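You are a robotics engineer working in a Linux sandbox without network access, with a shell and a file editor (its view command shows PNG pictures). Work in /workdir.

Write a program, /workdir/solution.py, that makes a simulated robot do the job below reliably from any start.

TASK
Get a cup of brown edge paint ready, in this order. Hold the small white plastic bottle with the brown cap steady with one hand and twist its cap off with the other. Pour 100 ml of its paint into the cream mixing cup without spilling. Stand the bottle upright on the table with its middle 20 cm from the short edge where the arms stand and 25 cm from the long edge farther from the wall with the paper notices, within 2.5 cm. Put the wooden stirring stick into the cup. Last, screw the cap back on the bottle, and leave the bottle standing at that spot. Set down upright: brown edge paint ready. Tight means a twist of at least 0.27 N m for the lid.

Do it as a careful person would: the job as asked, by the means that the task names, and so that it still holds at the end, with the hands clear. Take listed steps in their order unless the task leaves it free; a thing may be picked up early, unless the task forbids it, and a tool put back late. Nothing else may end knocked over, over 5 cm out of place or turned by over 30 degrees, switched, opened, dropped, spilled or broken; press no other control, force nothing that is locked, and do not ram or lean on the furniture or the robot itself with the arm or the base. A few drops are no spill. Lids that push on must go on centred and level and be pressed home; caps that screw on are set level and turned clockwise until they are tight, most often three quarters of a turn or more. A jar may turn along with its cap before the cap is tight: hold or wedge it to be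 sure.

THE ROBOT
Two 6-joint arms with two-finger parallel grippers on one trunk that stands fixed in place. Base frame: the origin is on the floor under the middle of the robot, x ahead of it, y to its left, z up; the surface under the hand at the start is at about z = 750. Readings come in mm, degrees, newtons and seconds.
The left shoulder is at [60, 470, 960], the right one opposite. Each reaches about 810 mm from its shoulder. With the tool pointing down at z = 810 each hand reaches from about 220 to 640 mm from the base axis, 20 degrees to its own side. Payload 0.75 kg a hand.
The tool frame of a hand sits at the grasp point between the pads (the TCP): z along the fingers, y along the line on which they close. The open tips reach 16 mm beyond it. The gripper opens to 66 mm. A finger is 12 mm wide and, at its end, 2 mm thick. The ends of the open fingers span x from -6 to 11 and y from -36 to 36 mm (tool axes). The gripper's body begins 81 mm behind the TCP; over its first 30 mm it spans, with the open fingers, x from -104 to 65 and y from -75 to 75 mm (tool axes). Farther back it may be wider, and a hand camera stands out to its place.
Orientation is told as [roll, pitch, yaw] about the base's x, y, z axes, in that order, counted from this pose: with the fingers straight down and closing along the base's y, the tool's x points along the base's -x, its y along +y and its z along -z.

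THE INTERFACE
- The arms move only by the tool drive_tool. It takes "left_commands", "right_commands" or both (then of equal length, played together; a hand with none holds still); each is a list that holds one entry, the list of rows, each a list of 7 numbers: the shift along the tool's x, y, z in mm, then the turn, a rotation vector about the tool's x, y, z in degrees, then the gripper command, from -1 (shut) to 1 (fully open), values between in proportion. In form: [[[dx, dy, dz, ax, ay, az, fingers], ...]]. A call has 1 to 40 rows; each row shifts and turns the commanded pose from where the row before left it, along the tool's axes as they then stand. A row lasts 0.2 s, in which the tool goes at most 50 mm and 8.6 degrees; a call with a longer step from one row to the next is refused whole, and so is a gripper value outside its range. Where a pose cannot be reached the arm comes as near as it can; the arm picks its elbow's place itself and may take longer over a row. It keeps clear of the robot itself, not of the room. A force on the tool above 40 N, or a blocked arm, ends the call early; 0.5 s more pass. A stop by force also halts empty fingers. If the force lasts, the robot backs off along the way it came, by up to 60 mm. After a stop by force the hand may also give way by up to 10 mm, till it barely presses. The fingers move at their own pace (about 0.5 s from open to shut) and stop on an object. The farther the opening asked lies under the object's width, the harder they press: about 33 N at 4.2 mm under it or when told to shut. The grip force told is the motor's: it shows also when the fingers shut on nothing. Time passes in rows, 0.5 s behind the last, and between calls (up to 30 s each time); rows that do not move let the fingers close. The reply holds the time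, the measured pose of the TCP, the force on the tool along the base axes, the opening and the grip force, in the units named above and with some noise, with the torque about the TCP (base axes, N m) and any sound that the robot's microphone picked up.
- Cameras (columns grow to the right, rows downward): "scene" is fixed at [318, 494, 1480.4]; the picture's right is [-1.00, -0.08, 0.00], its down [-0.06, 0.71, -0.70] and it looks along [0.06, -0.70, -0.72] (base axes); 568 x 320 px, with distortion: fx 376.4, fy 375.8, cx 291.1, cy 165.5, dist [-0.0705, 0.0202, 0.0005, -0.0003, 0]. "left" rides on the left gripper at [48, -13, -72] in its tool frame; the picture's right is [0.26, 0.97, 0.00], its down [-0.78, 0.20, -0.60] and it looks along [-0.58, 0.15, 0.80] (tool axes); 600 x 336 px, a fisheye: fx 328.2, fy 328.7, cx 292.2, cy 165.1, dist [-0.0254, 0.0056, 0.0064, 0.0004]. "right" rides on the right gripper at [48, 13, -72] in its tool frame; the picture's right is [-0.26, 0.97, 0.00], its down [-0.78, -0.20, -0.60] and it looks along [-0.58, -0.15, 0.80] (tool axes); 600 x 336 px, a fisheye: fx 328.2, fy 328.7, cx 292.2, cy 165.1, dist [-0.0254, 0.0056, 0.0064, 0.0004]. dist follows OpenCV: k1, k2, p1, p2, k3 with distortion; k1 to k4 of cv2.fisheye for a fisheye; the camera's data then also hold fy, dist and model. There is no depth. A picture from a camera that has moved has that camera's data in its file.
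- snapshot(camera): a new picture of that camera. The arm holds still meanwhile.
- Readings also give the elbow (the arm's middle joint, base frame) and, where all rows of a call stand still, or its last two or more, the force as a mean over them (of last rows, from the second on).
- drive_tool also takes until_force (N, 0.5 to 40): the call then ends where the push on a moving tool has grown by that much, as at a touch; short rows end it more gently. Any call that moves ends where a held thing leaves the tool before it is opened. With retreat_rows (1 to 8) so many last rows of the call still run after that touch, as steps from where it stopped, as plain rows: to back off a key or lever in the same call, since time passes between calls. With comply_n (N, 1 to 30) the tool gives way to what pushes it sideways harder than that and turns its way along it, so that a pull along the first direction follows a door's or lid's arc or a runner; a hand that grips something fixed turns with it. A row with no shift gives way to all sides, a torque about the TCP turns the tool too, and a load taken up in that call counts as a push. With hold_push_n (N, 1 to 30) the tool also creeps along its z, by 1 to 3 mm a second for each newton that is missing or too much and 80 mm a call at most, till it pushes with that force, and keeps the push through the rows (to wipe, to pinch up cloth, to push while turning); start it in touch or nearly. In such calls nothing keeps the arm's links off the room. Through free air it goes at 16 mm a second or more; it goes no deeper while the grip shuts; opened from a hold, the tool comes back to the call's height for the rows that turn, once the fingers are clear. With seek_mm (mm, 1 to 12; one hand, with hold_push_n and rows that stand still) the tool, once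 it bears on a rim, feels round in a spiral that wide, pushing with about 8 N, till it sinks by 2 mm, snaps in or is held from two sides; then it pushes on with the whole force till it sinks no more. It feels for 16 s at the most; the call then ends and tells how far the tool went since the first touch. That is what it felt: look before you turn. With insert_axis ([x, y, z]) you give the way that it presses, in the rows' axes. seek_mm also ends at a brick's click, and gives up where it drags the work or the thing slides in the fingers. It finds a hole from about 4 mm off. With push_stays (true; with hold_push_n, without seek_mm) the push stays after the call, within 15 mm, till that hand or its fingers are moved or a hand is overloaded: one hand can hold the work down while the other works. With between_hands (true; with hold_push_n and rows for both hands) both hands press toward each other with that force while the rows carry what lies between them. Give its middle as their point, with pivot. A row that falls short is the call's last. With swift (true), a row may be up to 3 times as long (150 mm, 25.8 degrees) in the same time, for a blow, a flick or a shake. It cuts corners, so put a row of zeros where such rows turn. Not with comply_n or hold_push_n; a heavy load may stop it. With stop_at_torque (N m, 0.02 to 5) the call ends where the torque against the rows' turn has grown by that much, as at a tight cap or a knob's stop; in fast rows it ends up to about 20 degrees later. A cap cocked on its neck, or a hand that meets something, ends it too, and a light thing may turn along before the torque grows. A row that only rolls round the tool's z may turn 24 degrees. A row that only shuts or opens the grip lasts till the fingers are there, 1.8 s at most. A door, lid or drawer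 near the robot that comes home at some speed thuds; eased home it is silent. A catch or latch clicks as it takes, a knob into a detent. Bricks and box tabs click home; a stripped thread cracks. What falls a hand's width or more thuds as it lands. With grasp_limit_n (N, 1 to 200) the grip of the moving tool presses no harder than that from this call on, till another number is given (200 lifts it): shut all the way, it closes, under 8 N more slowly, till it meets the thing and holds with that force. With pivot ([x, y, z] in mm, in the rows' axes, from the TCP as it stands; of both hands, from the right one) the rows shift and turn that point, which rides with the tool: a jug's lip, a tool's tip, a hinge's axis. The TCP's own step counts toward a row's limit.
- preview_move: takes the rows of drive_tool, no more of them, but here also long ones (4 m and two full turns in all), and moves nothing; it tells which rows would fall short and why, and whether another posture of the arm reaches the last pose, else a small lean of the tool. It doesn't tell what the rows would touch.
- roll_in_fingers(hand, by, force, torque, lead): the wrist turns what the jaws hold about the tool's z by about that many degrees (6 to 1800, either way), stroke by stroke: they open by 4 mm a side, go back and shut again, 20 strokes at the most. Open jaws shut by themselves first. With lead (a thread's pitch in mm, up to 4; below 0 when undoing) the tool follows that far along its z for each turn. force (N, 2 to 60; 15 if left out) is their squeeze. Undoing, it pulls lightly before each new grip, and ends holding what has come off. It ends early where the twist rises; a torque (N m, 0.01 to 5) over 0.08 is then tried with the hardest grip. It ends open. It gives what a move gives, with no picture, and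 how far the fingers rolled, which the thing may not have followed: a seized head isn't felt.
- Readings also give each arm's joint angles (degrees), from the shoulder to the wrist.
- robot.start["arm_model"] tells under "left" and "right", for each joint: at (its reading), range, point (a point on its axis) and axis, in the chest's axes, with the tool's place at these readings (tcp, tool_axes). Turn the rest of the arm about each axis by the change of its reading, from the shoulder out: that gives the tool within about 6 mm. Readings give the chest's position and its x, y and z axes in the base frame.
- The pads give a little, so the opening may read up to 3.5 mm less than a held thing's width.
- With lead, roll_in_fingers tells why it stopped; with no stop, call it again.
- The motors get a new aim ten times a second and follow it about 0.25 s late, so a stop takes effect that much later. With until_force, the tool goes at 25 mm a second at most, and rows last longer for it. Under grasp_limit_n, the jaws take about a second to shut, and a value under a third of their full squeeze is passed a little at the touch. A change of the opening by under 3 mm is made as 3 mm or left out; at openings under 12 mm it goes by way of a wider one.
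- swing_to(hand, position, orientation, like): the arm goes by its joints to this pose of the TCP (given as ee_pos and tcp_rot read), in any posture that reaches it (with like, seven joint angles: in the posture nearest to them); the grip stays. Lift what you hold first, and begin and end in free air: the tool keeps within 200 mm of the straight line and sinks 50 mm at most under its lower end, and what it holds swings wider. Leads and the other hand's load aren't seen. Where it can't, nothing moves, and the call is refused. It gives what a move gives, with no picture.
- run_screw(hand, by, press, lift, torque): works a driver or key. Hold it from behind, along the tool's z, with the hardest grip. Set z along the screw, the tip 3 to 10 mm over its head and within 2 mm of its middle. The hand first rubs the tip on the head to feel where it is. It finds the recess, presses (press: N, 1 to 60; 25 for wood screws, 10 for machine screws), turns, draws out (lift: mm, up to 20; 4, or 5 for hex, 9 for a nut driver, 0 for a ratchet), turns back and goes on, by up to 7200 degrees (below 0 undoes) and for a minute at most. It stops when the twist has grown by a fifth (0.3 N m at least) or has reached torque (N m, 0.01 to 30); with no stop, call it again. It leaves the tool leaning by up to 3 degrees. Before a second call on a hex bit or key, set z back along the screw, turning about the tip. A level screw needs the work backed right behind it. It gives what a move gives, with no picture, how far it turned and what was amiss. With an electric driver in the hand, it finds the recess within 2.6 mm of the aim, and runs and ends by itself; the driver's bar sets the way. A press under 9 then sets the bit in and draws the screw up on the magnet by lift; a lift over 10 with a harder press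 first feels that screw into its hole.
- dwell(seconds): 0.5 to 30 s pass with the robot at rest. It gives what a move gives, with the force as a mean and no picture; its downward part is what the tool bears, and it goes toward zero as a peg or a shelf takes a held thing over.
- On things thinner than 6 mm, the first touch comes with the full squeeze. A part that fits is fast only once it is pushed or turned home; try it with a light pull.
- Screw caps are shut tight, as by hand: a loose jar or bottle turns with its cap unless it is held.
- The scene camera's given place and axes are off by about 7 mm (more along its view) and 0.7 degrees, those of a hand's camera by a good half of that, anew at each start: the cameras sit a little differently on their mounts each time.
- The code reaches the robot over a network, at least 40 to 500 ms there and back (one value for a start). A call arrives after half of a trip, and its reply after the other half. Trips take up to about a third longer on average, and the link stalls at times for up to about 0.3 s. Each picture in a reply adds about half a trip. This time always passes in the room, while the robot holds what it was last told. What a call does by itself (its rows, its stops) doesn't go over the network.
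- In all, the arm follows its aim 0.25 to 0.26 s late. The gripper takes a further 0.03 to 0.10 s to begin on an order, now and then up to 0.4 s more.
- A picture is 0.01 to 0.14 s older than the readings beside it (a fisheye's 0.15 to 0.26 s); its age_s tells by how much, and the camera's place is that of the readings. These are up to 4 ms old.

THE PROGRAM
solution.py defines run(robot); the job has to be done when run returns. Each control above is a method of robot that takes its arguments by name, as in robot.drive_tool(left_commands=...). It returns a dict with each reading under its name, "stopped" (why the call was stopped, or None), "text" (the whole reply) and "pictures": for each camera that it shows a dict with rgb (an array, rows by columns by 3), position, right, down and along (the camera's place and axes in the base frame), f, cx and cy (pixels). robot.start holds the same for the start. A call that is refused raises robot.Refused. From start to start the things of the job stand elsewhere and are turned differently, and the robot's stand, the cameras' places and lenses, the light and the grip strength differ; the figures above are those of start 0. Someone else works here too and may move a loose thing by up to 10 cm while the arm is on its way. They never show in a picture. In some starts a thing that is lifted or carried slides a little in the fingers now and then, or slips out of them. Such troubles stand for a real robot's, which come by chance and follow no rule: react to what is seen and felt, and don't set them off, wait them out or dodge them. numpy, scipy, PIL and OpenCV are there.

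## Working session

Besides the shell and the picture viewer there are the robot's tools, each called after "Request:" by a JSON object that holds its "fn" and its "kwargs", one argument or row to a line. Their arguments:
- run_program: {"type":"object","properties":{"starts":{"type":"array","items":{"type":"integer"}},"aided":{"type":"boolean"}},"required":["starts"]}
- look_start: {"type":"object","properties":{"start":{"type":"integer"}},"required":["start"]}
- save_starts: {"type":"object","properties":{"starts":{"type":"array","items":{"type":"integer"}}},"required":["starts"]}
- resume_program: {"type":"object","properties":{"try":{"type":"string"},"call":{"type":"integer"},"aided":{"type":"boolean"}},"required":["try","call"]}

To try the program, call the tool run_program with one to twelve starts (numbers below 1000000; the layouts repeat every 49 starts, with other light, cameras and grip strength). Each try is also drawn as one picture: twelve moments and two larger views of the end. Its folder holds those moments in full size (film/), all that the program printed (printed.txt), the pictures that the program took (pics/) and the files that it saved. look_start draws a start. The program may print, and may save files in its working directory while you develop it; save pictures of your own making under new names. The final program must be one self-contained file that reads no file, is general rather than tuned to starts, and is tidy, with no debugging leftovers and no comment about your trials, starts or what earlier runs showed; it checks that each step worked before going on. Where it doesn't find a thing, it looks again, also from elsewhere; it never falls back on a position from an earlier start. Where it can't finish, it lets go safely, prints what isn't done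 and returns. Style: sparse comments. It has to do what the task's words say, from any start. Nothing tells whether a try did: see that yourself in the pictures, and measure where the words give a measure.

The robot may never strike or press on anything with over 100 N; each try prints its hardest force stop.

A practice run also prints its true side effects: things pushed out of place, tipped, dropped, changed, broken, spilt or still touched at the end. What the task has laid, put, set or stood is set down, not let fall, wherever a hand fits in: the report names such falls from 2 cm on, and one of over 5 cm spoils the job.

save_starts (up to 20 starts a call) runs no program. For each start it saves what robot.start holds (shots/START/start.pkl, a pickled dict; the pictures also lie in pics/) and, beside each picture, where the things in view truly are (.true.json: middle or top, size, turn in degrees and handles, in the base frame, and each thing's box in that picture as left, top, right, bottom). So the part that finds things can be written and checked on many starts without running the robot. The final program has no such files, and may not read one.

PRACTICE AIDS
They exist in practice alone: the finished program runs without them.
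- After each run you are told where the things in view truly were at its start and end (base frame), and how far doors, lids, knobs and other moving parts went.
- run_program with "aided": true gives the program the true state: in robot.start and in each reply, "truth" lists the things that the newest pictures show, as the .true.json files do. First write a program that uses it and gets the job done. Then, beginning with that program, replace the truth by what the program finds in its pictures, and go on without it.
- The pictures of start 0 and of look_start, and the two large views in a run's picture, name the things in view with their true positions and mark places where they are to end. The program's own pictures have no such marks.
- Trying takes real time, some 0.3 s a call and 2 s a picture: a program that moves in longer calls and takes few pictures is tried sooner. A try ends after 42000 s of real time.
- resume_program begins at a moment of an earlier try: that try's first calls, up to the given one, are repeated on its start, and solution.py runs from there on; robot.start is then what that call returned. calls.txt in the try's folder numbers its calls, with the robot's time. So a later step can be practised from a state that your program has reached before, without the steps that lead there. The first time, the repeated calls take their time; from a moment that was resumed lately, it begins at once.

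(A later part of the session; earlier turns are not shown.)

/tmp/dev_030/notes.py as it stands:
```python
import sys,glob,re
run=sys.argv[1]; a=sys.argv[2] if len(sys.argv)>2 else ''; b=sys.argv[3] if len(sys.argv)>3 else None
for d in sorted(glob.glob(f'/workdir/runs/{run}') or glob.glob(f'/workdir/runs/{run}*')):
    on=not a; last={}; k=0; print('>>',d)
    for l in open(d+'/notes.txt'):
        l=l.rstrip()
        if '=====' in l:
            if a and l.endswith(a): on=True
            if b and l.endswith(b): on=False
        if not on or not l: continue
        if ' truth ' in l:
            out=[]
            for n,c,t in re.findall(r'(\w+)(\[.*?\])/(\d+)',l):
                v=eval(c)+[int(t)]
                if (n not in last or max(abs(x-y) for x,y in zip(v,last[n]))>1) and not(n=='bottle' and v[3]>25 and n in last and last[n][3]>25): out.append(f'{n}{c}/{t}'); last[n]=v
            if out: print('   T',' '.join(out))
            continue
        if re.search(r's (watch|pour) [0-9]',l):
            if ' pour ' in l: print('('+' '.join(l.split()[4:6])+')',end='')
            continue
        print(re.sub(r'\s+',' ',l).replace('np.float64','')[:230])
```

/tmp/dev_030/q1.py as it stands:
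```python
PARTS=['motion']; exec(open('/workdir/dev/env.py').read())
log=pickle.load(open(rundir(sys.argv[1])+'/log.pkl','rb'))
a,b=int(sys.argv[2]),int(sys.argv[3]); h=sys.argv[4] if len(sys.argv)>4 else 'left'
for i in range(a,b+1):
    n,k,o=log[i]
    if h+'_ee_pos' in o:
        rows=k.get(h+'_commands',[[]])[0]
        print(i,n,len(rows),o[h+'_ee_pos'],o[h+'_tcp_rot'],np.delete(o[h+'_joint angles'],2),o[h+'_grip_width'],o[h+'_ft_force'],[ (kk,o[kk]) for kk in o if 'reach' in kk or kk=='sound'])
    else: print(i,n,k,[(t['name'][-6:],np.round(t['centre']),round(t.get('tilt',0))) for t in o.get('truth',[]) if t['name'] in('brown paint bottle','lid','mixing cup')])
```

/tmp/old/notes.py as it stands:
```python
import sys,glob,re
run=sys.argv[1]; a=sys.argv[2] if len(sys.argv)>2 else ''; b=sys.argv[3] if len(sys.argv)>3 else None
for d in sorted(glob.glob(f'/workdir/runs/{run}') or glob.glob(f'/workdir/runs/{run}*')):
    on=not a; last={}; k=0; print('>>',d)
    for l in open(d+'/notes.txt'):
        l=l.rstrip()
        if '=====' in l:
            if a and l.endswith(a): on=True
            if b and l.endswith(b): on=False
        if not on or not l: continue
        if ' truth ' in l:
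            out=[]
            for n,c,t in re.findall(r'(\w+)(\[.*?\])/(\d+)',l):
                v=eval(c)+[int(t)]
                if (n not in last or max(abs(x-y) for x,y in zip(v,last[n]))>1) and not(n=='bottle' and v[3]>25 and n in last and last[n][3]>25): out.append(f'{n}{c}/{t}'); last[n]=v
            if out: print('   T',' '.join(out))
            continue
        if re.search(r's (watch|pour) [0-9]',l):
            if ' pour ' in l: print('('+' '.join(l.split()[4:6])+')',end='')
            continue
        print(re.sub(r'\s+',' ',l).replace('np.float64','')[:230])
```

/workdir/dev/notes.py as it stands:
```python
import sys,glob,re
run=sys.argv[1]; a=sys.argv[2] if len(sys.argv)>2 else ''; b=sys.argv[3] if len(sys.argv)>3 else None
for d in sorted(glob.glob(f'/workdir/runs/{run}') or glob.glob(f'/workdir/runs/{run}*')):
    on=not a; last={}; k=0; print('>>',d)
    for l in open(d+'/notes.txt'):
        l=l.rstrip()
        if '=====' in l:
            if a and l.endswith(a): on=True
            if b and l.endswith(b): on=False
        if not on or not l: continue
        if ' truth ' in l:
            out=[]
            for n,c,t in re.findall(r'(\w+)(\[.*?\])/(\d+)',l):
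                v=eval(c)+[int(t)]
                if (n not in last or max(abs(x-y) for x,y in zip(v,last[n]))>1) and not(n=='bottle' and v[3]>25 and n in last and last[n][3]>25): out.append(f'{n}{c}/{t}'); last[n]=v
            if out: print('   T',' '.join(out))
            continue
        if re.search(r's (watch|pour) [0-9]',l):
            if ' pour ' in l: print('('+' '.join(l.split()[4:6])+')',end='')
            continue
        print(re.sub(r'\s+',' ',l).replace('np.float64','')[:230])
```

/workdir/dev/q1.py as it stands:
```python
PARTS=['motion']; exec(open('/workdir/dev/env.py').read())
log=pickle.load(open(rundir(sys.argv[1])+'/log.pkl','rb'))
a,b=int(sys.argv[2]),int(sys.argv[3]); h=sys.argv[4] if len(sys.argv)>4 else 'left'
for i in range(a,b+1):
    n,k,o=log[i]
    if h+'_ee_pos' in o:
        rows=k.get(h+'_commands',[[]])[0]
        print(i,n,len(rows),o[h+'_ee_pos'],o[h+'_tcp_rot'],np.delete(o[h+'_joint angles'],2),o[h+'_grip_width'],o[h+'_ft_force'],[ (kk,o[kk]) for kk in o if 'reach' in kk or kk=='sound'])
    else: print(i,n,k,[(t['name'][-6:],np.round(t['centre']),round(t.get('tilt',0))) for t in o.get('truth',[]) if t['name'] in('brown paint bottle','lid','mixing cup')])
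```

```bash
cd /workdir; sed -n 1,270p dev/steps.py
```

```text
GRASP, PITCHES, CAP_DEPTH, STICK_GRIP = 72.0, (9, 14), 7.0, 57.0
DOSE, POUR_SPAN, TWIST, WRIST_SPRING, HOOK = 100.0, 760.0, 0.43, 0.19, 11.0
TILTS = np.array([0, 15, 30, 45, 55, 62, 70, 78, 86, 94, 102, 114.0])
HELD_ML = np.array([[40, 52, 60, 68, 72, 76, 80, 84, 88, 92, 96, 100, 104, 114], [320, 285, 260, 238, 223, 200, 166, 127, 89, 55, 28, 14, 6, -14.0]])


def withdrawn(R, length):
    """The way back from a grip on the bottle, along which the hand's camera keeps it in sight."""
    if R[2, 2] < -0.5:
        return length * unit(UP - 3 * R[:, 2] * [1, 1, 0])
    return max(0, 0.5 * length - 15) * UP - length * unit(R[:, 2] * [1, 1, 0])


class Job(Watch):
    def side_grasps(self, mouth, pitches):
        """Level grips of the left hand on the bottle; pitches holds a cost for each pitch of the hand."""
        for off, pitch in itertools.product(range(-80, 81, 3), pitches):
            R = aim(bearing(mouth - self.left.shoulder) + off, pitch)
            yield 0.1 * abs(off) + pitches[pitch], [(mouth - GRASP * UP + withdrawn(R, back), R) for back in (85, 48, 20, -5)], R

    def grasp_cost(self, mouth, pitches=PITCHES):
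        grasps = self.side_grasps(mouth, dict(zip(pitches, pitches)))
        best = self.rank(self.left, grasps, need=6, bent=-1, width=66, load=NOTHING, touching=("bottle", "arm"))
        return best[0] if best else 200

    def cap_grasps(self, cap, leans, wrist=None):
        arm = self.right
        for lean in leans:
            for heading in bearing(cap - arm.shoulder) + (np.arange(-30, 31, 15) if lean else np.arange(0, 360, 4)):
                R = aim(heading, 90 - lean)
                poses = [(cap - CAP_DEPTH * R[:, 2] + withdrawn(R, back), R) for back in (70, 30, 0)]
                q = arm.ik(*poses[-1], np.array([0, 0, 0, 0, 90, 0]))
                if q is not None:
                    yield lean + (0 if wrist is None else 3 * abs(q[5] - wrist)), poses, R

    def under_right(self, mouth, margin=0):
        return self.right.span(mouth) < 556 - margin

    def free_places(self, near):
        """Places on the table that are clear of the other things and of the bottle's spot, the nearest first."""
        places = grid([*near[:2], TABLE], [240, 240, 0], 12)
        away = lambda point: np.linalg.norm((places - point)[:, :2], axis=1)
        good = self.on_table(places, 60, 330) & (away(self.cup) > 105) & (away(self.spot()) > 40)
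        if self.handle is None and "stick" not in (self.left.holds, self.right.holds) and self.scan(self.spot_stick, self.right):
            good &= np.all([away(point) > 45 for point in stick_outline(self.stick)[0]], 0)
        if self.cap is not None:
            good &= away(self.cap) > 70
        order = np.argsort(away(near) + np.maximum(0, 160 - away(self.cup)))
        return places[order[good[order]]]

    def work_spot(self):
        """The nearest free place for the bottle's mouth that suits both hands."""
        for place in self.free_places(self.mouth) + BOTTLE * UP:
            if self.under_right(place, 16) and self.left.span(place) < 735 and self.grasp_cost(place) < 42:
                return place
        raise Stuck("there is no free place for the bottle")

    def close_on_bottle(self, arm, widths):
        arm.relax()
        arm.grip(0)
        note("closed", arm.name, arm.width)  #D
        if not widths[0] < arm.width < widths[1]:
            arm.grip(66)
            return False
        arm.mouth, arm.up = (self.mouth - arm.p) @ arm.R, UP @ arm.R
        arm.holds, arm.load = "bottle", bottle_balls(arm.mouth, arm.up)
        self.bottle_put(self.mouth)
        return True

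    def find_again(self, name, arm):
        self.park(arm)
        self.seek(name, arm)

    def take_bottle(self):
        arm = self.left
        arm.grip(66)
        for _ in range(6):
            aimed = self.mouth.copy()
            # The hand's pitch on the bottle stays till that stands at its spot, so it has to suit the spot, too.
            pitches = {pitch: self.grasp_cost(self.spot(), [pitch]) for pitch in PITCHES}
            path, R = self.plan(arm, self.side_grasps(aimed, pitches), "the bottle", need=4, bent=-1, touching=("bottle",))
            self.travel(arm, path[0])
            if not self.sight_bottle(arm, 130):
                self.find_again("bottle", arm)
                continue
            if self.cup_moved() or norm((self.mouth - aimed)[:2]) > 15:
                continue
            for back, reach in ((48, 10), (24, 10), (-2, 0)):
                self.check(arm, arm.go(self.mouth - GRASP * UP + withdrawn(R, back), R, speed=10, settle=1.0))
                if reach and not self.sight_bottle(arm, reach):
                    break
            else:
                if self.close_on_bottle(arm, (46, 58)):
                    return
            self.back_off(arm)
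        raise Stuck("the bottle could not be gripped")

    def back_off(self, arm, length=85):
        p, R = arm.fk(arm.goal)
        poses = [(p + withdrawn(R, back), R) for back in np.linspace(0, length, 7)]
        path = next((path for n in (7, 6, 5, 4) for path in arm.traces(poses[:n], arm.goal)), None)
        self.check(arm, arm.follow(path, speed=12) if path else "out of reach")

    def reach_cap(self, leans, wrist=None):
        """Bring the open right hand round the cap."""
        arm = self.right
        for _ in range(6):
            aimed = self.mouth.copy()
            path, R = self.plan(arm, self.cap_grasps(self.mouth + CAP_SEAT * UP, leans, wrist), "the cap", touching=("bottle", "arm"))
            self.travel(arm, path[0])
            if not self.sight_bottle(arm, 130):
                self.find_again("bottle", arm)
                continue
            if norm((self.mouth - aimed)[:2]) > 15:
                continue
            for back, tolerance in ((35, 1.0), (0, 0.7), (0, 0.5), (0, 0.5)):
                target = self.mouth + CAP_SEAT * UP - CAP_DEPTH * R[:, 2] + withdrawn(R, back)
                if norm((target - arm.p) * [1, 1, 0.5]) < 0.7:
                    break
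                self.check(arm, arm.go(target, R, speed=8, settle=tolerance))
                arm.relax()
                if not self.sight_bottle(arm, 10):
                    break
            if norm(self.mouth + CAP_SEAT * UP - CAP_DEPTH * R[:, 2] - arm.p) < 2.5:
                return
            self.back_off(arm, 50)
        raise Stuck("the cap could not be reached")

    def upright(self, arm):
        R = arm.fk(arm.goal)[1]
        return between(R @ arm.up, UP) @ R

    def carries(self, arm, end, turn):
        """Poses that take the bottle upright to end, past the cup or over it."""
        p, R = arm.fk(arm.goal)
        start, R = p + R @ arm.mouth, self.upright(arm)
        for lift in (34, 126):
            z = max(TABLE + BOTTLE + lift, min(start[2], end[2]))
            n = int(max(norm(end - start) / 25, abs(turn) / 8)) + 2
            places = [(*start[:2], z)], np.linspace((*start[:2], z), (*end[:2], z), n)[1:], np.linspace((*end[:2], z), end, 4)[1:]
            turns = [0, *np.linspace(0, turn, n)[1:], turn, turn, turn]
            yield lift / 5, [(place - rz(a) @ R @ arm.mouth, rz(a) @ R) for place, a in zip(np.vstack(places), turns)]

    def carry(self, arm, place):
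        """Stand the held bottle with its mouth at place, and keep hold of it."""
        def choices():
            for turn in range(-100, 101, 4):
                R = rz(turn) @ self.upright(arm)
                poses = [(place - R @ arm.mouth + withdrawn(R, back), R) for back in (-4, 45, 85)]
                away = self.rank(arm, [(0, poses, None)], need=4, width=66, load=NOTHING, touching=("arm", "bottle"))
                for cost, poses in self.carries(arm, place + 15 * UP, turn) if away else ():
                    yield cost + 0.05 * abs(turn) + away[0], poses, None

        path, _ = self.plan(arm, choices(), "carry the bottle", need=5, start=arm.goal, touching=("table",))
        self.check(arm, arm.follow(path[:-1], speed=18, turn=4))
        if arm is self.left:
            self.bottle_slid()
        R = self.upright(arm)
        self.check(arm, arm.go(place + 15 * UP - R @ arm.mouth, R, speed=10, turn=4, settle=1.5))
        if not self.press_down(arm, 20, 40):
            raise Stuck("the bottle does not come to rest on the table")
        self.bottle_put(arm.p + arm.R @ arm.mouth)

    def press_down(self, arm, first, most):
        """Lower the hand till it falls short of its command, and tell whether it did."""
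        p = arm.fk(arm.goal)[0]
        for depth in range(first, most + 1, 3):
            self.check(arm, arm.go(p - depth * UP, least=0, speed=4, free=False))
            note("down", depth, (arm.p - p).round(1), arm.force.round())  #D
            if arm.p[2] > p[2] - depth + 3.5:
                arm.relax()
                return True
        return False

    def let_go(self, arm):
        arm.relax()
        arm.grip(66, rows=2)
        arm.holds, arm.load = None, NOTHING
        self.back_off(arm, 85 if arm is self.left else 50)

    def carry_by_cap(self, place):
        arm = self.right
        self.reach_cap((0, 15, 30, 45))
        if not self.close_on_bottle(arm, (28, 36)):
            raise Stuck("the bottle could not be taken by its cap")
        self.carry(arm, place)
        self.let_go(arm)
        self.sight_bottle(arm, 36)
        self.park(arm)

    def hindrance(self, cup, span=math.inf):
        """How much a cup at that place would hinder the left hand: at the bottle's spot, or by standing beyond its span."""
        self.cup, actual = cup, self.cup
        cost = self.grasp_cost(self.spot()) if norm((cup - self.spot())[:2]) > 75 and self.left.span(cup) < span else 200
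        self.cup = actual
        return cost

    def cup_shifts(self, arm, span):
        """Ways to take the cup by its rim and set it a little aside."""
        things = np.vstack([self.mouth, *stick_outline(self.stick)[0]])
        for shift in (length * rz(azimuth)[:, 0] for length in (35, 90) for azimuth in range(0, 360, 30)):
            way = np.linspace(self.cup, self.cup + shift, 4)[1:]
            gaps = np.linalg.norm((way[:, None] - things)[..., :2], axis=-1).min(0)
            if gaps[0] < 75 or gaps[1:].min() < 38 or not self.on_table(way[-1], 45, 330):
                continue
            cost = self.hindrance(way[-1], span) + norm(shift) + 0.5 * max(0, self.left.span(way[-1]) - 720)
            for lean, off, side in itertools.product((15, 30, 45), (-30, 0, 30), (1, -1)) if cost < 200 else ():
                R = aim(bearing(self.cup - arm.shoulder) + off, 90 - lean)
                out = side * R[:, 1]
                p = self.cup + 33.3 * out - 12 * UP - 8 * R[:, 2]
                places = p + withdrawn(R, 120) - 20 * out, p + 42 * UP, p, p + 7 * UP, p + shift + 7 * UP, p + shift, p + shift + 50 * UP
                yield cost + 0.3 * abs(lean - 30), [(place, R) for place in places], shift

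    def shift_cup(self, arm, path, shift):
        arm.grip(66)
        self.travel(arm, path[0])
        if self.cup_moved(self.look(arm.name)):
            return
        arm.grip(26)
        for q in path[1:3]:
            self.check(arm, arm.go(*arm.fk(q), speed=10, settle=1.5))
        arm.relax()
        level = arm.p[2]
        try:
            arm.grip(0, grasp_limit_n=20)
            self.look(arm.name)  #D
            self.check(arm, arm.follow(path[3:5], speed=5))
            self.check(arm, arm.go([*arm.fk(path[5])[0][:2], level], speed=3, settle=1.5))
            self.look(arm.name)  #D
        finally:
            arm.relax()
            arm.grip(26, rows=3, grasp_limit_n=200)
        self.check(arm, arm.go(*arm.fk(path[6]), speed=8))
        arm.grip(66)
        self.cup = self.cup + shift
        self.known.loosen("cup", 1)

    def make_room(self, span=POUR_SPAN):
        """Shift the cup, by less than 5 cm if that will do, where it bars the way to the bottle's spot or stands too far to pour into."""
        for _ in range(4):
            if self.hindrance(self.cup, span) < (64 if norm(self.cup - self.cup_home) < 15 else 150):
                return
            if self.left.holds and self.right.holds:
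                self.lay_cap_aside()
            arms = [arm for arm in self.arms.values() if not arm.holds]
            self.seek("stick", arms[0])
            plans = [(self.rank(arm, self.cup_shifts(arm, span), width=26, touching=("cup",)), arm) for arm in arms]
            best, arm = min(plans, key=lambda plan: plan[0][0] if plan[0] else math.inf)
            if not best:
                return
            note("cup shift", arm.name, round(best[0]), self.cup, best[2])  #D
            self.shift_cup(arm, *best[1:])
            self.find_again("cup", arm)

    def hold_bottle(self):
        """End with the left hand holding the bottle on the table, where the right hand can stand over it."""
        arm, place = self.left, None
        if not arm.holds:
            if self.capped and self.grasp_cost(self.mouth) > 48:
                self.carry_by_cap(self.work_spot())
            place = None if self.under_right(self.mouth) else self.work_spot()
            self.take_bottle()
        if not self.under_right(self.mouth) or self.bottle_lifted():
            self.carry(arm, self.work_spot() if place is None else place)

    def bottle_lifted(self):
        return norm(self.left.p + self.left.R @ self.left.mouth - self.mouth) > 15
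```

```bash
cd /workdir; sed -n 271,520p dev/steps.py
```

```text
    def roll(self, angle, step=8.0, **options):
        """Turn the right hand about its own axis, clockwise from above."""
        arm, rows = self.right, math.ceil(abs(angle) / step)
        arm.goal = arm.goal + [0, 0, 0, 0, 0, angle]
        return arm.play(arm.cmd + np.outer(np.arange(1, rows + 1) / rows, [0, 0, 0, 0, 0, angle]), **options)

    def shift_grip(self, angle):
        arm = self.right
        arm.relax()
        arm.grip(50, rows=2)
        self.check(arm, self.roll(angle))
        arm.grip(0)

    def pull_cap(self):
        """Lift the cap, unless the bottle follows it."""
        arm, p, level = self.right, self.right.p, self.left.p[2]
        for lift in (10, 18, 26):
            stopped = arm.go(p + lift * UP, speed=4, free=False)
            note("pulled", arm.p - p, self.left.p[2] - level)  #D
            if stopped or self.left.p[2] > level + 2.5:
                break
            if arm.p[2] > p[2] + 11 and arm.width > 28:
                arm.holds, self.capped = "cap", False
                return True
        arm.go(p, speed=4, free=False)
        return False

    def unscrew(self):
        arm = self.right
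        for _ in range(4):
            note("cap width", arm.width)  #D
            if not 28 < arm.width < 36:
                raise Stuck("the cap is not between the fingers")
            stopped = self.roll(-166 - arm.goal[5])
            arm.relax()
            if not stopped and self.pull_cap():
                return
            self.shift_grip(160 - arm.goal[5])
        raise Stuck("the cap does not come off")

    def uncap(self):
        arm = self.right
        self.hold_bottle()
        if self.capped:
            self.reach_cap((0,), 160)
            arm.grip(0)
            arm.holds, arm.up, arm.load = "thread", UP @ arm.R, np.array([[*(self.mouth + CAP_SEAT * UP - arm.p) @ arm.R, 19]])
            self.unscrew()
            self.back_off(arm, 40)
            if not self.sight_bottle(arm, 10):
                raise Stuck("the bottle does not look open")

    def pour_pose(self, R, tilt, high):
        """The left hand's pose with the bottle, upright at R, tilted to the hand's left and its lip so high over the cup."""
        ahead = unit(R[:, 2] * [1, 1, 0])
        out, turn = np.cross(UP, ahead), rot(-tilt * ahead)
        lip = self.cup + np.interp(tilt, [0, 30, 45, 55, 70], [-85, -55, -32, -12, 2]) * out - 6 * ahead + high * UP
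        return lip - 13 * turn @ out - turn @ R @ self.left.mouth, turn @ R

    def pour_heights(self, R):
        """For each tilt, the lowest height of the lip at which bottle and hand stay clear of the cup."""
        balls, heights = np.vstack([hand_balls(self.left.width, 1), self.left.load]), []
        for tilt in TILTS:
            high, margin = np.interp(tilt, [0, 60, 90], [90, 40, 16]), np.interp(tilt, [45, 62], [15, 9])
            while post_gap(placed(balls, *self.pour_pose(R, tilt, high)), self.cup, 35) < margin:
                high += 2
            heights.append(high)
        return np.maximum.accumulate(heights[::-1])[::-1]

    def plan_pour(self):
        """The way to the cup, the pose for pouring, and a posture from which the right hand sees the paint rise."""
        left, right = self.left, self.right
        level, ways, mask = self.upright(left), [], self.field(right)
        heights = self.pour_heights(level)
        for turn in range(-100, 101, 5):
            R = rz(turn) @ level
            poses = [self.pour_pose(R, *at) for at in zip(TILTS, heights)]
            carries = [(*carry, None) for carry in self.carries(left, poses[0][0] + R @ left.mouth, turn)]
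            carry = self.rank(left, carries, start=left.goal, touching=("arm", "table"))
            pour = carry and self.rank(left, [(0.05 * abs(turn), poses, None)], start=carry[1][-1], touching=("arm", "table", "cup"))
            if pour:
                ways.append((carry[0] + pour[0], carry[1], pour[1], R))
        for _, carry, pour, R in sorted(ways, key=lambda way: way[0])[::3]:
            sweep = np.vstack([left.balls(q) for q in carry[::3] + pour[::2]])
            watch = self.rank(right, self.pour_views(mask, pour[-4]), need=18, other=sweep)
            if watch:
                note("pour way", heights.round(), round(_), round(watch[0]), round(self.last_gap), watch[2], pour[-4].round(), watch[1][0].round())  #D
                return carry, R, watch[1][0]
        raise Stuck("there is no way to pour and watch")

    def pour_views(self, mask, q):
        left, right = self.left, self.right
        (p, R), balls = left.fk(q), left.balls(q)
        for azimuth, (distance, rise) in itertools.product(range(165, 360, 15), ((210, 59), (250, 59), (300, 58), (340, 52), (400, 50))):
            eye = self.cup + distance * rz(azimuth) @ ry(-rise)[:, 0]
            cup = Lathe(self.cup, UP, eye)
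            line, rim = cup.arc(30, -47, 1.9, 4.4, 15)[0], cup_outline(cup)[0][::3]
            neck = bottle_outline(Lathe(p + R @ left.mouth, R @ left.up, eye), False)[0][:50:3]
            P = np.vstack([line, rim, neck])
            clear = np.r_[in_sight(eye, P[:-len(neck)], balls), in_sight(eye, neck, balls[:-len(left.load)])]
            weight = np.r_[np.full(len(line), 5), np.full(len(rim) + len(neck), 2)]
            if clear[:len(line)].sum() < 11:
                continue
            for at, turned in self.viewpoints(right, self.cup, [distance], [rise], [azimuth], ((-0.33, -0.3), (-0.6, -0.3))):
                seen = clear & mask.sees((P - at) @ turned)
                yield weight @ ~seen + 0.15 * (distance - 210), [(at, turned)], (azimuth, distance, int(weight @ ~seen))

    def watch(self, rim):
        """From the right hand: the cup, the bottle's mouth if it shows, and the millilitres in the cup if they do."""
        left, view = self.left, self.look("right")
        mouth, axis = rim[0] + left.p + left.R @ left.mouth - self.cup, between(UP, rim[1]) @ left.R @ left.up
        found = find_bottle(view, grid(mouth, [18, 18, 9], 3), 3, False, axis)
        if found and found.share > 0.6:
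            # The height is better known from the arm than from the apparent size.
            ray = found[0] - view.eye
            mouth, axis = found[0] + 0.6 * ray * (mouth[2] - found[0][2]) / ray[2], found[1]
        else:
            found = None
        view.hide_balls(bottle_balls(mouth, axis) + [0, 0, 0, 1])
        x, _, share, _ = fit(view, lambda x: cup_outline(Lathe(x[:3], lean(rim[1], x[3:]), view.eye)), [*rim[0], 0, 0], [3, 3, 1, 0.3, 0.3], (4, 2, 2))
        level = paint_level(view, x[:3], lean(rim[1], x[3:])) if share > 0.55 else None
        note("watch", view.rgb.shape[0] * 0, (x[:3] - rim[0]).round(1), round(share, 2), found and found.share, np.array(paint_level.last))  #D
        return found and between(rim[1], UP) @ (mouth - x[:3]), level and millilitres(level)

    def bring_to_cup(self):
        """Place the right hand to watch the cup, and carry the bottle next to it."""
        self.cup_moved()
        for _ in range(4):
            if self.left.span(self.cup) > POUR_SPAN + 5 - 15 * self.setbacks:
                self.make_room(POUR_SPAN - 15 * self.setbacks)
            carry, R, q = self.plan_pour()
            self.travel(self.right, q)
            self.right.relax()
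            view, aimed = self.look("right"), self.cup
            view.hide_balls(self.left.balls())
            rim = self.spot_cup(view, self.cup, 130)
            note("rim", rim and (rim[0], np.degrees(rim[1][:2]), self.cup, rim.share))  #D
            if not rim:
                self.find_again("cup", self.right)
            elif norm(self.cup - aimed) < 10:
                self.check(self.left, self.left.follow(carry, speed=16, turn=4))
                self.bottle_slid()
                return R, rim
        raise Stuck("the cup does not stay in sight")

    def tilt_to(self, R, tilt, **how):
        arm, heights = self.left, self.pour_heights(R)
        now = math.degrees(math.acos(min(1, (arm.fk(arm.goal)[1] @ arm.up)[2])))
        poses = [self.pour_pose(R, t, np.interp(t, TILTS, heights)) for t in np.linspace(now, tilt, int(abs(tilt - now) / 5) + 2)[1:]]
        path = next(arm.traces(poses, arm.goal), None)
        self.check(arm, arm.follow(path, **how) if path else "out of reach")

    def approach_cup(self, R, rim):
        """Tilt the bottle till its lip is over the cup, short of pouring; gives the tilt and the millilitres in the cup."""
        arm = self.left
        for tilt in (30, 45, 52):
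            self.tilt_to(R, tilt, speed=12, turn=4)
            if self.bottle_slid():
                self.tilt_to(R, tilt, speed=8, turn=4)
            arm.settle(2.0)
            offset, poured = self.watch(rim)
            if offset is not None:
                note("cup from lip", arm.p + arm.R @ arm.mouth - offset - self.cup)  #D
                self.cup = arm.p + arm.R @ arm.mouth - offset
        if poured is None:
            raise Stuck("the inside of the cup is not in sight")
        return tilt, poured

    def dose(self, R, rim, tilt, poured):
        """Tilt on as the paint rises, till nearly enough has run; gives the tilt and the millilitres last seen."""
        arm, blind = self.left, 0
        history = [(arm.reply["clock"], poured)]
        while True:
            earlier = history[max(0, len(history) - 3)]
            flow = (poured - earlier[1]) / max(history[-1][0] - earlier[0], 1)
            note("pour", arm.reply["clock"], round(tilt, 1), round(poured, 1), round(flow, 1))  #D
            if poured + 0.7 * flow + 1.5 >= DOSE or blind > 1 or (tilt >= TILTS[-1] and flow < 0.2) or len(history) > 150:
                return tilt, poured
            # The paint is thick: what it has yet to give at this tilt is some seconds' flow.
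            more = np.clip(0.45 * (DOSE - poured - 2.5 * flow), 2, 11)
            tilt = min(tilt + 3, np.interp(more - np.interp(tilt, *HELD_ML), -HELD_ML[1], HELD_ML[0]))
            self.tilt_to(R, tilt, speed=12, turn=4)
            offset, seen = self.watch(rim)
            if offset is not None:
                self.cup[:2] += 0.4 * np.clip(arm.p + arm.R @ arm.mouth - offset - self.cup, -6, 6)[:2]
            blind = blind + 1 if seen is None else 0
            poured = max(poured - 2, seen or 0)
            history.append((arm.reply["clock"], poured))

    def pour(self):
        if not self.left.holds:
            self.take_bottle()
        R, rim = self.bring_to_cup()
        try:
            tilt, poured = self.approach_cup(R, rim)
            for _ in range(4):
                tilt, poured = self.dose(R, rim, tilt, poured)
                self.tilt_to(R, max(tilt - 22, 50), speed=25, turn=8)
                self.left.call("dwell", seconds=3)
                seen = [ml for ml in (self.watch(rim)[1] for _ in range(3)) if ml is not None]
                note("poured", seen)  #D
                if not seen:
                    raise Stuck("the paint in the cup is not in sight")
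                poured = np.median(seen)
                if poured > DOSE - 4 or tilt >= TILTS[-1]:
                    break
                tilt -= 3
                self.tilt_to(R, tilt, speed=12, turn=4)
        finally:
            self.tilt_to(R, 0, speed=14, turn=4)
        self.bottle_slid()
        if abs(poured - DOSE) > 10:
            self.faults.append(f"the cup holds about {poured:.0f} ml instead of {DOSE:.0f}")

    def off_spot(self):
        return norm((self.mouth - self.spot())[:2])

    def set_down(self, place):
        """Stand the bottle at place with the left hand, let go and see where it stands."""
        arm = self.left
        if norm((self.mouth - place)[:2]) > 9 or self.bottle_lifted():
            self.carry(arm, place)
        else:
            self.press_down(arm, 6, 30)
        self.let_go(arm)
        if not self.sight_bottle(arm, 36):
            self.find_again("bottle", arm)
        note("spot", place, self.mouth)  #D

    def stand_bottle(self):
        self.park(self.right)
        self.cup_moved()
        if self.hindrance(self.cup) > 150:
            if self.left.holds:
                self.set_down(self.work_spot())
            self.make_room(math.inf)
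        for allowed in (13, 13, 16, 20):
            if not self.left.holds:
                if self.off_spot() < allowed:
                    return
                self.take_bottle()
            self.set_down(self.spot())
        raise Stuck("the bottle does not stay at its spot")
```

```bash
cd /workdir; ls runs/034_start9810; grep -n "^18[3-8]" runs/034_start9810/calls.txt | cut -c1-400; cat runs/034_start9810/printed.txt | cut -c1-400; python dev/notes.py 034_start9810 pour stand_bottle | grep -v " learn .*True" | cut -c1-170 | head -60
```

```text
calls.txt
film
film.png
log.pkl
marks.pkl
notes.txt
pics
printed.txt
solution.py
183:183 216.8 s drive_tool
184:184 216.8 s snapshot
185:185 218.6 s drive_tool
186:186 219.3 s drive_tool
187:187 220.1 s drive_tool
188:188 224.6 s drive_tool
survey 0; make_room 30; uncap 30; pour 100; stand_bottle 184; stand_bottle: the right hand was stopped: stopped in row 4 (right hand): the force on the tool passed its limit at 40 N (the readings are from after the stop); the commanded pose is now the measured one
put_stick_in 204; screw_cap 244; [261 0.46] leave 293; Brown edge paint ready.
>> /workdir/runs/034_start9810
#100 148s ===== pour
   T bottle[385, -109, 824]/0 cup[558, 114, 795]/0 stick[427, 165, 752]/0 lid[383, -109, 954]/1
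#101 148s pour way [90. 78. 65. 52. 50. 44. 40. 34. 27. 20. 16. 16.] 26 51 40 (285, 340, 16) [-39. 44. 105. 26. -61. -96.] [ 27. 49. 34. 38. 53. 102.]
   T lid[639, -60, 1036]/57
#105 159s rim (([558.2 , 112.18, 845.02]), ([ 0.43, -0.99]), ([556.34, 115.55, 840. ]), (0.9146341463414634))
   T bottle[482, 53, 849]/1
#107 163s bottle in hand [-3.66 2.06 -0.41 0.61 -0.01] 0.81 [-75.33 0.05 -13.59]
   T bottle[481, 44, 848]/30
#109 166s bottle in hand [-3.7 2.05 -0.41 0.57 -0.26] 0.82 [-75.33 0.05 -13.59]
#110 166s cup from lip [-1.5 -3.42 1.61]
#112 169s bottle in hand [-4.38 2. 0.22 0.6 -0.36] 0.76 [-75.33 0.05 -13.59]
#113 169s cup from lip [0.89 0.04 0.44]
#115 171s bottle in hand [-3.98 1.96 -0.21 0.58 -0.17] 0.85 [-75.33 0.05 -13.59]
#121 175s cup from lip [-0.78 -0.14 0.5 ]
(52 0.0)(55 0)(58 0)(61 0)(64 0)(67 0)(70 0)(72.6 0)(74.5 0)(76.3 0)(77.6 0)(78.9 0)(80.2 0)(81.3 0)(82.4 0)(83.5 0)(84.7 0)(85.8 1.9)(87.0 7.0)(88.2 15.5)(89.5 26.5)(90.
(96.2 87.0)(96.8 93.2)(97.4 98.5)#182 212s poured [102.46070379974009, 102.1527174695455, 102.58767567899694]
   T bottle[484, 48, 859]/0
#184 217s bottle in hand [-4.15 2.15 -0.24 0.67 -0.11] 0.86 [-75.33 0.05 -13.59]
```

```bash
cd /workdir; python dev/notes.py 034_start9814 put_stick_in screw_cap | grep -v " learn .*True" | cut -c1-170 | head -60; python dev/q1.py 034_start9814 224 236 left | cut -c1-200; cat dev/wrap.py
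```

```text
>> /workdir/runs/034_start9814
#212 242s ===== put_stick_in
   T bottle[402, -90, 824]/0 cup[453, 43, 795]/0 stick[240, 23, 752]/0 lid[227, -448, 995]/7
#216 250s stick [240.1 14.98 74.36]
#216 250s pinch left (180, 0, 45)
#219 255s stick True [241.81 22.52 74.74] [0.1 0.62]
#225 260s stick True [240.49 20.4 74.66] [0.28 0.9 ]
#229 265s down 13 [ 0.8 -0.1 -9.5] [-8. 13. 16.]
#232 268s STOPPED drive_tool stopped in row 1 (left hand): the force on the tool passed its limit at 49 N (the readings are from after the stop); the commanded pose is no
#232 268s stick width 21.9 [-1.93 6.18 16.1 ] [-2.17 -0.6 0.55]
#236 276s stick [239.81 14.21 76.54]
#236 276s pinch left (180, 0, 30)
#239 280s stick True [240.2 19.72 77.17] [0.17 0.8 ]
#242 284s stick True [241.3 20.74 77.17] [0.29 0.97]
#249 291s down 13 [-0.1 1.6 -9.8] [-6. 15. 21.]
#250 293s down 16 [-0. 1.6 -9.9] [-4. 17. 24.]
#253 295s stick width 12.8 [-4.75 5.11 7.81] [-0.34 1.96 0.24]
   T stick[236, 26, 816]/0
#255 298s plan the cup 25 gap 21 [-55. 27. 103. 101. 23. 57.]
   T stick[458, 48, 952]/85
   T stick[456, 46, 830]/85
   T stick[470, 44, 819]/59
#268 318s handle [452.62 38.72 844.35] [504.99 34.35 894.32] 0.3
224 drive_tool 1 [246.7, 85.1, 794.7] [-1.6, -44.4, -107.0] [  47.4   28.   121.9   83.2   38.4 -133. ] 32.0 [7.2, -7.3, -6.3] []
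225 snapshot {'camera': 'left'} [('bottle', array([402., -90., 824.]), 0), ('ng cup', array([453.,  43., 795.]), 0), ('lid', array([ 227., -448.,  995.]), 7)]
226 drive_tool 5 [243.3, 83.3, 776.0] [-1.5, -44.6, -107.7] [  47.8   31.3  121.5   87.    38.3 -138.1] 32.0 [-5.6, 8.0, 7.1] []
227 drive_tool 1 [243.8, 82.7, 775.9] [-1.9, -44.6, -107.2] [  47.8   31.5  121.2   86.8   38.5 -137.5] 32.0 [-8.5, 7.0, 7.3] []
228 drive_tool 1 [244.9, 83.0, 775.7] [-2.0, -44.6, -107.0] [  47.6   31.6  121.2   86.8   38.5 -137.4] 32.0 [-8.3, 6.1, 6.3] []
229 drive_tool 6 [245.4, 82.7, 766.4] [-2.2, -45.1, -106.2] [  47.5   33.3  121.1   89.9   38.6 -140.4] 32.7 [-7.9, 12.6, 16.1] []
230 drive_tool 1 [245.1, 82.8, 766.3] [-2.3, -45.1, -106.2] [  47.5   33.3  121.1   89.7   38.7 -140.3] 32.0 [-5.4, 3.2, 1.2] []
231 drive_tool 1 [246.1, 82.4, 766.7] [-1.8, -45.4, -106.4] [  47.5   33.4  121.1   90.3   38.7 -141. ] 32.8 [-0.1, 3.9, 13.3] []
232 drive_tool 1 [242.4, 82.3, 766.5] [-2.5, -45.6, -106.3] [  47.6   33.4  121.4   90.3   39.2 -141. ] 21.9 [-1.5, 1.3, 2.2] []
233 drive_tool 1 [243.5, 82.7, 766.4] [-2.5, -45.6, -106.0] [  47.6   33.4  121.4   90.5   39.1 -141. ] 31.5 [-0.4, 1.3, -1.5] []
234 drive_tool 10 [247.6, 84.8, 859.8] [-1.1, -44.8, -107.0] [  47.3   17.4  121.8   71.4   40.7 -117.4] 31.8 [-0.9, -1.6, -10.5] []
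235 drive_tool 21 [226.7, 440.4, 1007.5] [6.5, -0.7, -100.1] [  9.2 -41.2 134.8   0.7  79.9 -91. ] 31.8 [11.2, -3.3, 4.9] []
236 snapshot {'camera': 'scene'} [('bottle', array([402., -90., 824.]), 0), ('ng cup', array([453.,  43., 795.]), 0), ('lid', array([ 227., -448.,  995.]), 7)]


import pickle,glob,traceback,time
np.set_printoptions(precision=2,suppress=True,linewidth=200)
RESUME=None
class Log:
    def __init__(s,robot,n=0):
        s.r=robot; s.Refused=robot.Refused; s.start=robot.start; s.n=n; s.log={}; s.clock=0; s.truth={}; s.keep('start',{},robot.start)
    def keep(s,name,k,o):
        s.log[s.n]=(name,k,{**o,'pictures':{c:{a:b for a,b in p.items() if a!='rgb'} for c,p in o.get('pictures',{}).items()}})
        s.clock=o.get('clock',s.clock)
        for t in o.get('truth',[]): s.truth[t['name']]=t
    def __getattr__(s,name):
        def g(**k):
            s.n+=1; o=getattr(s.r,name)(**k); s.keep(name,k,o)
            if o.get('stopped'): note('STOPPED',name,o['stopped'])
            if o.get('sound'): note('SOUND',o['sound'])
            if name=='snapshot' and o.get('truth'):
                NOTES.append('      '+k['camera']+' truth '+' '.join(f"{t['name'].split()[-1]}{[round(v) for v in t['centre']]}/{round(t.get('tilt',0))}" for t in o['truth'] if t['name'] in('brown paint bottle','lid','mixing cup','stirring stick')))
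            return o
        return g
NOTES=[]; LOG=None; MARKS={}
def note(*a): NOTES.append(f'#{LOG.n} {LOG.clock:.0f}s '+' '.join(str(round(float(x),2)) if isinstance(x,(float,np.floating)) else str(x) for x in a).replace('array',''))
def state(j): return pickle.dumps(({k:(v.__dict__ if k=='known' else v) for k,v in j.__dict__.items() if k not in('robot','left','right','arms')},[{k:v for k,v in a.__dict__.items() if k not in('robot','other','reply')} for a in(j.left,j.right)],LOG.n))
_init,_attempt,_run=Job.__init__,Job.attempt,run
def init(job,robot):
    if not RESUME: return _init(job,robot)
    d,arms,LOG.n=pickle.loads(pickle.load(open(f'/workdir/runs/{RESUME[0]}/marks.pkl','rb'))[RESUME[1]])
    job.cap=None; job.__dict__.update(d); job.known=Estimate(); job.known.__dict__.update(d['known']); job.robot=LOG; job.left,job.right=Arm.__new__(Arm),Arm.__new__(Arm); job.arms=dict(left=job.left,right=job.right)
    for a,o,s in zip((job.left,job.right),(job.right,job.left),arms): a.__dict__.update(s); a.robot=LOG; a.other=o; a.reply={'clock':0,'stopped':None}
    pics=pickle.load(open(f'/workdir/runs/{RESUME[0]}/log.pkl','rb'))[0][2]['pictures']
    LOG.start={**robot.start,'pictures':{c:{**p,'rgb':np.zeros((320,568,3) if c=='scene' else (336,600,3),np.uint8)} for c,p in pics.items()}}
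def attempt(job,step):
    name=step.__name__
    if RESUME and not MARKS and name!=RESUME[-1]: return True
    MARKS[name]=state(job); note('=====',name); print(name,LOG.n,end='; ')
    return _attempt(job,step)
Job.__init__,Job.attempt=init,attempt
def run(robot):
    global LOG
    LOG=Log(robot); t0=time.process_time()
    try: _run(LOG)
    finally:
        note('cpu',time.process_time()-t0)
        pickle.dump(LOG.log,open('log.pkl','wb')); pickle.dump(MARKS,open('marks.pkl','wb')); open('notes.txt','w').write('\n'.join(NOTES)+'\n')
```

```bash
cd /workdir; cat dev/head.py; cat dev/vision.py; cat dev/final.py
```

```text
"""Gets a cup of brown edge paint ready.

The left hand holds, pours and stands the bottle and puts the stick into the cup; the right hand works the cap
and, with its camera, watches the paint rise. Lengths are in mm and angles in degrees, in the base frame unless told otherwise.
"""


class View:
    """A picture with its camera model and the distance of whatever hides part of it."""

    def __init__(self, picture, camera):
        self.camera, self.rgb = camera, picture["rgb"].astype(np.float32)
        self.grey = np.log(self.rgb.mean(-1) + 20)
        self.warmth = cv2.GaussianBlur(np.log((self.rgb[..., 0] + 15) / (self.rgb[..., 2] + 15)), (0, 0), 0.7)
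        self.size = np.array(self.rgb.shape[1::-1])
        u, _, vt = np.linalg.svd([picture["right"], picture["down"], picture["along"]])
        self.eye, self.R = np.array(picture["position"], float), u @ vt
        self.f, self.c = np.array([picture["f"], picture["fy"]]), np.array([picture["cx"], picture["cy"]])
        self.dist, self.fisheye = np.array(picture["dist"], float), picture["model"] == "fisheye"
        self.depth = np.full(self.rgb.shape[:2], 1e4, np.float32)

    def bend(self, t):
        k, s = self.dist, t * t
        if self.fisheye:
            return t * (1 + s * (k[0] + s * (k[1] + s * (k[2] + s * k[3]))))
        return t * (1 + s * (k[0] + s * (k[1] + s * k[4])))

    def project(self, P):
        q = (np.asarray(P, float) - self.eye) @ self.R.T
        r = np.maximum(np.hypot(q[..., 0], q[..., 1]), 1e-9)
        t = np.minimum(np.arctan2(r, q[..., 2]), 1.5 if self.fisheye else 0.95)
        return q[..., :2] * (self.bend(t if self.fisheye else np.tan(t)) / r)[..., None] * self.f + self.c

    def sample(self, uv, image=None, how=cv2.INTER_LINEAR):
        image = self.rgb if image is None else image
        flat = np.asarray(uv, np.float32).reshape(-1, 2)
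        places = np.resize(flat, (len(flat) // 1000 + 1, 1000, 2))
        out = cv2.remap(image, places, None, how, borderMode=cv2.BORDER_REPLICATE)
        return out.reshape(-1, *image.shape[2:])[:len(flat)].reshape(*np.shape(uv)[:-1], *image.shape[2:])

    def sees(self, P, uv=None):
        uv = self.project(P) if uv is None else uv
        free = self.sample(uv, self.depth, cv2.INTER_NEAREST) > np.linalg.norm(P - self.eye, axis=-1)
        return free & ((uv > 2) & (uv < self.size - 3)).all(-1)

    def hide_hull(self, P, distance=0.0):
        cover = np.zeros(self.depth.shape, np.uint8)
        cv2.fillConvexPoly(cover, cv2.convexHull(np.round(self.project(P)).astype(np.int32)), 1)
        self.depth[(cover > 0) & (self.depth > distance)] = distance

    def hide_balls(self, balls):
        turn = np.linspace(0, 2 * np.pi, 12, endpoint=False)[:, None]
        for ball in balls:
            ray = ball[:3] - self.eye
            if ray @ self.R[2] > ball[3]:
                a, b = across(unit(ray))
                self.hide_hull(ball[:3] + ball[3] * (np.cos(turn) * a + np.sin(turn) * b), np.linalg.norm(ray))

    def colour(self, P):
        """The median colour at those points that are in sight."""
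        seen = self.sees(P)
        return np.median(self.sample(self.project(P))[seen], 0) + 8 if seen.any() else np.full(3, np.nan)

    def grain(self, blur):
        """The direction of the edges, as cosine and sine of twice the gradient's angle."""
        r, g, b = np.moveaxis(np.log(cv2.GaussianBlur(self.rgb, (0, 0), blur) + 20), -1, 0)
        gy, gx = np.gradient(np.stack([(r + g + b) / 3, 1.5 * (r - b), r + b - 2 * g]), axis=(1, 2))
        xx, yy, xy = (gx * gx).sum(0), (gy * gy).sum(0), (gx * gy).sum(0)
        return (np.stack([xx - yy, 2 * xy], -1) / (xx + yy + (0.018 / blur) ** 2)[..., None]).astype(np.float32)


def across(axis):
    a = unit(np.cross(axis, [1.0, 0, 0] if abs(axis[0]) < 0.8 else [0, 1.0, 0]))
    return a, np.cross(axis, a)


def lean(axis, x):
    a, b = across(axis)
    return unit(axis + math.radians(x[0]) * a + math.radians(x[1]) * b)


def grid(centre, half, step):
    axes = [np.arange(-(h // s), h // s + 1) * s for h, s in zip(half, np.broadcast_to(step, 3))]
    return np.asarray(centre, float) + np.stack(np.meshgrid(*axes), -1).reshape(-1, 3)


# An outline is (points, tangents, points just inside, kinds); a kind tells what the edge looks like.
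DARK_IN, LIGHT_IN, ANY, DARK_LINE = range(4)


def join(*outlines):
    return tuple(np.concatenate(parts, -2) for parts in zip(*outlines))


def segment(a, b, inward, n, kind):
    P = np.linspace(a, b, n)
    return P, np.tile(unit(P[-1] - P[0]), (n, 1)), P + inward, np.full((n, 1), kind)


def contrast(profile, kinds):
    """How well each step of the colour profiles across an outline looks like its kind of edge."""
    profile = profile + 20
    grey = profile.mean(-1)
    level = grey.mean(1, keepdims=True)
    rise = (grey[:, 5:-1] - grey[:, 1:-5]) / level
    tint = profile / grey[..., None]
    tint = np.linalg.norm(tint[:, 5:-1] - tint[:, 1:-5], axis=-1)
    line = (grey[:, 3:-3] - (grey[:, 6:] + grey[:, :-6]) / 2) / level
    return 100 * np.choose(kinds, [rise, -rise, np.hypot(rise, 2.5 * tint), -line])


Fit = collections.namedtuple("Fit", "x met share spread")


def fit(view, outline, x, sigma, reaches, centre=None, floor=3.0):
    """Fit outline(x) to the picture's edges. Gives x, the points that met an edge, their share and the covariance of x."""
    x = np.array(x, float)
    centre, sigma = x.copy() if centre is None else np.array(centre, float), np.asarray(sigma, float)
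    for reach in reaches:
        P, T, inner, kinds = outline(x)
        uv = view.project(P)
        normal = unit(view.project(P + 0.1 * T) - uv)[:, ::-1] * [1, -1]
        normal *= np.where(((uv - view.project(inner)) * normal).sum(1) < 0, -1, 1)[:, None]
        steps = np.arange(-reach - 3, reach + 3.1, 0.5)
        strength = contrast(view.sample(uv[:, None] + normal[:, None] * steps[:, None]), kinds)
        steps = steps[3:-3]
        k = 3 + np.argmax((strength * np.exp(-0.5 * (steps / reach) ** 2))[:, 3:-3], 1)
        i = np.arange(len(k))
        for _ in range(2):
            k = k + (strength[i, k + 1] > strength[i, k]) - (strength[i, k - 1] > strength[i, k]).astype(int)
        a, b, c = strength[i, k - 1], strength[i, k], strength[i, k + 1]
        found = steps[k] + 0.25 * np.clip((c - a) / np.maximum(2 * b - a - c, 1e-6), -1, 1)
        seen = view.sees(P, uv) & view.sees(P, uv + normal * found[:, None])
        valid = seen & (b > floor)
        J = np.stack([((view.project(outline(x + 0.02 * e)[0]) - uv) * normal).sum(1) / 0.02 for e in np.eye(len(x))], 1)
        step = np.zeros(len(x))
        for spread in np.geomspace(max(reach / 2, 0.7), max(reach / 6, 0.6), 6):
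            w = 4 * valid * np.clip(b / (3 * floor), 0, 1) / (1 + ((found - J @ step) / spread) ** 2) ** 2
            step = np.linalg.solve(J.T * w @ J + np.diag(sigma**-2.0), J.T * w @ found + (centre - x) / sigma**2)
        x += step
    met = valid & (np.abs(found - J @ step) < 1.0)
    return Fit(x, met, met.sum() / (0.7 * seen.sum() + 0.3 * len(seen)), np.linalg.inv(J.T * (w / 9) @ J + np.diag(0.01 / sigma**2)))


def agreement(view, grain, P, T):
    """How nearly an outline runs along the picture's edges."""
    uv = view.project(P)
    u, v = np.moveaxis(unit(view.project(P + 0.3 * T) - uv), -1, 0)
    edges, seen = view.sample(uv, grain), view.sees(P, uv)
    agree = edges[..., 0] * (v * v - u * u) - edges[..., 1] * 2 * u * v
    return (agree * seen).sum(-1) / (0.5 * seen.sum(-1) + 0.5 * seen.shape[-1])


def search(view, outline, places, step, count):
    """The few places, well apart, at which the outline agrees best with the picture."""
    uv = view.project(places)
    places = places[((uv > -60) & (uv < view.size + 60)).all(1)]
    if not len(places):
        return []
    pixels = step * view.f[0] / np.median(np.linalg.norm(places - view.eye, axis=1))
    grain, scores = view.grain(max(0.8, pixels / 2.5)), []
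    for i in range(0, len(places), 2000):
        scores.append(agreement(view, grain, *outline(places[i:i + 2000])[:2]))
    scores, best = np.concatenate(scores), []
    while len(best) < count and scores.max() > 0.1:
        best.append(places[scores.argmax()])
        scores[np.linalg.norm(places - best[-1], axis=1) < 3.1 * step] = 0
    return best
import ast,re,sys
parts=['head','motion','body','vision','shapes','plan','job','steps','finish']
src=''.join(open(f'/workdir/dev/{n}.py').read() for n in parts)
src='\n'.join(l for l in src.split('\n') if not l.rstrip().endswith('#D'))
src=re.sub(r'\n{4,}','\n\n\n',src)
tree=ast.parse(src)
for w in ('note(','traceback','pickle','truth','#D','open('): assert w not in src,w
names={n.id for n in ast.walk(tree) if isinstance(n,ast.Name) and isinstance(n.ctx,ast.Load)}|{n.attr for n in ast.walk(tree) if isinstance(n,ast.Attribute) and isinstance(n.ctx,ast.Load)}
print('unused defs',[n.name for n in ast.walk(tree) if isinstance(n,(ast.FunctionDef,ast.ClassDef)) and n.name not in names and not n.name.startswith('__')])
print('unused attrs',{n.attr for n in ast.walk(tree) if isinstance(n,ast.Attribute) and isinstance(n.ctx,ast.Store)}-names)
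print('unused globals',{t.id for n in tree.body if isinstance(n,ast.Assign) for t in ast.walk(n) if isinstance(t,ast.Name) and isinstance(t.ctx,ast.Store)}-names)
for f in ast.walk(tree):
    if isinstance(f,ast.FunctionDef):
        N=[n for n in ast.walk(f) if isinstance(n,ast.Name)]
        u=({n.id for n in N if isinstance(n.ctx,ast.Store)}|{a.arg for a in f.args.args})-{n.id for n in N if isinstance(n.ctx,ast.Load)}-{'_','self'}
        if u: print('unused in',f.name,u)
print(src.count('\n'),'lines; longest',max(map(len,src.split('\n'))))
open(sys.argv[1] if len(sys.argv)>1 else '/workdir/solution.py','w').write(src)
```

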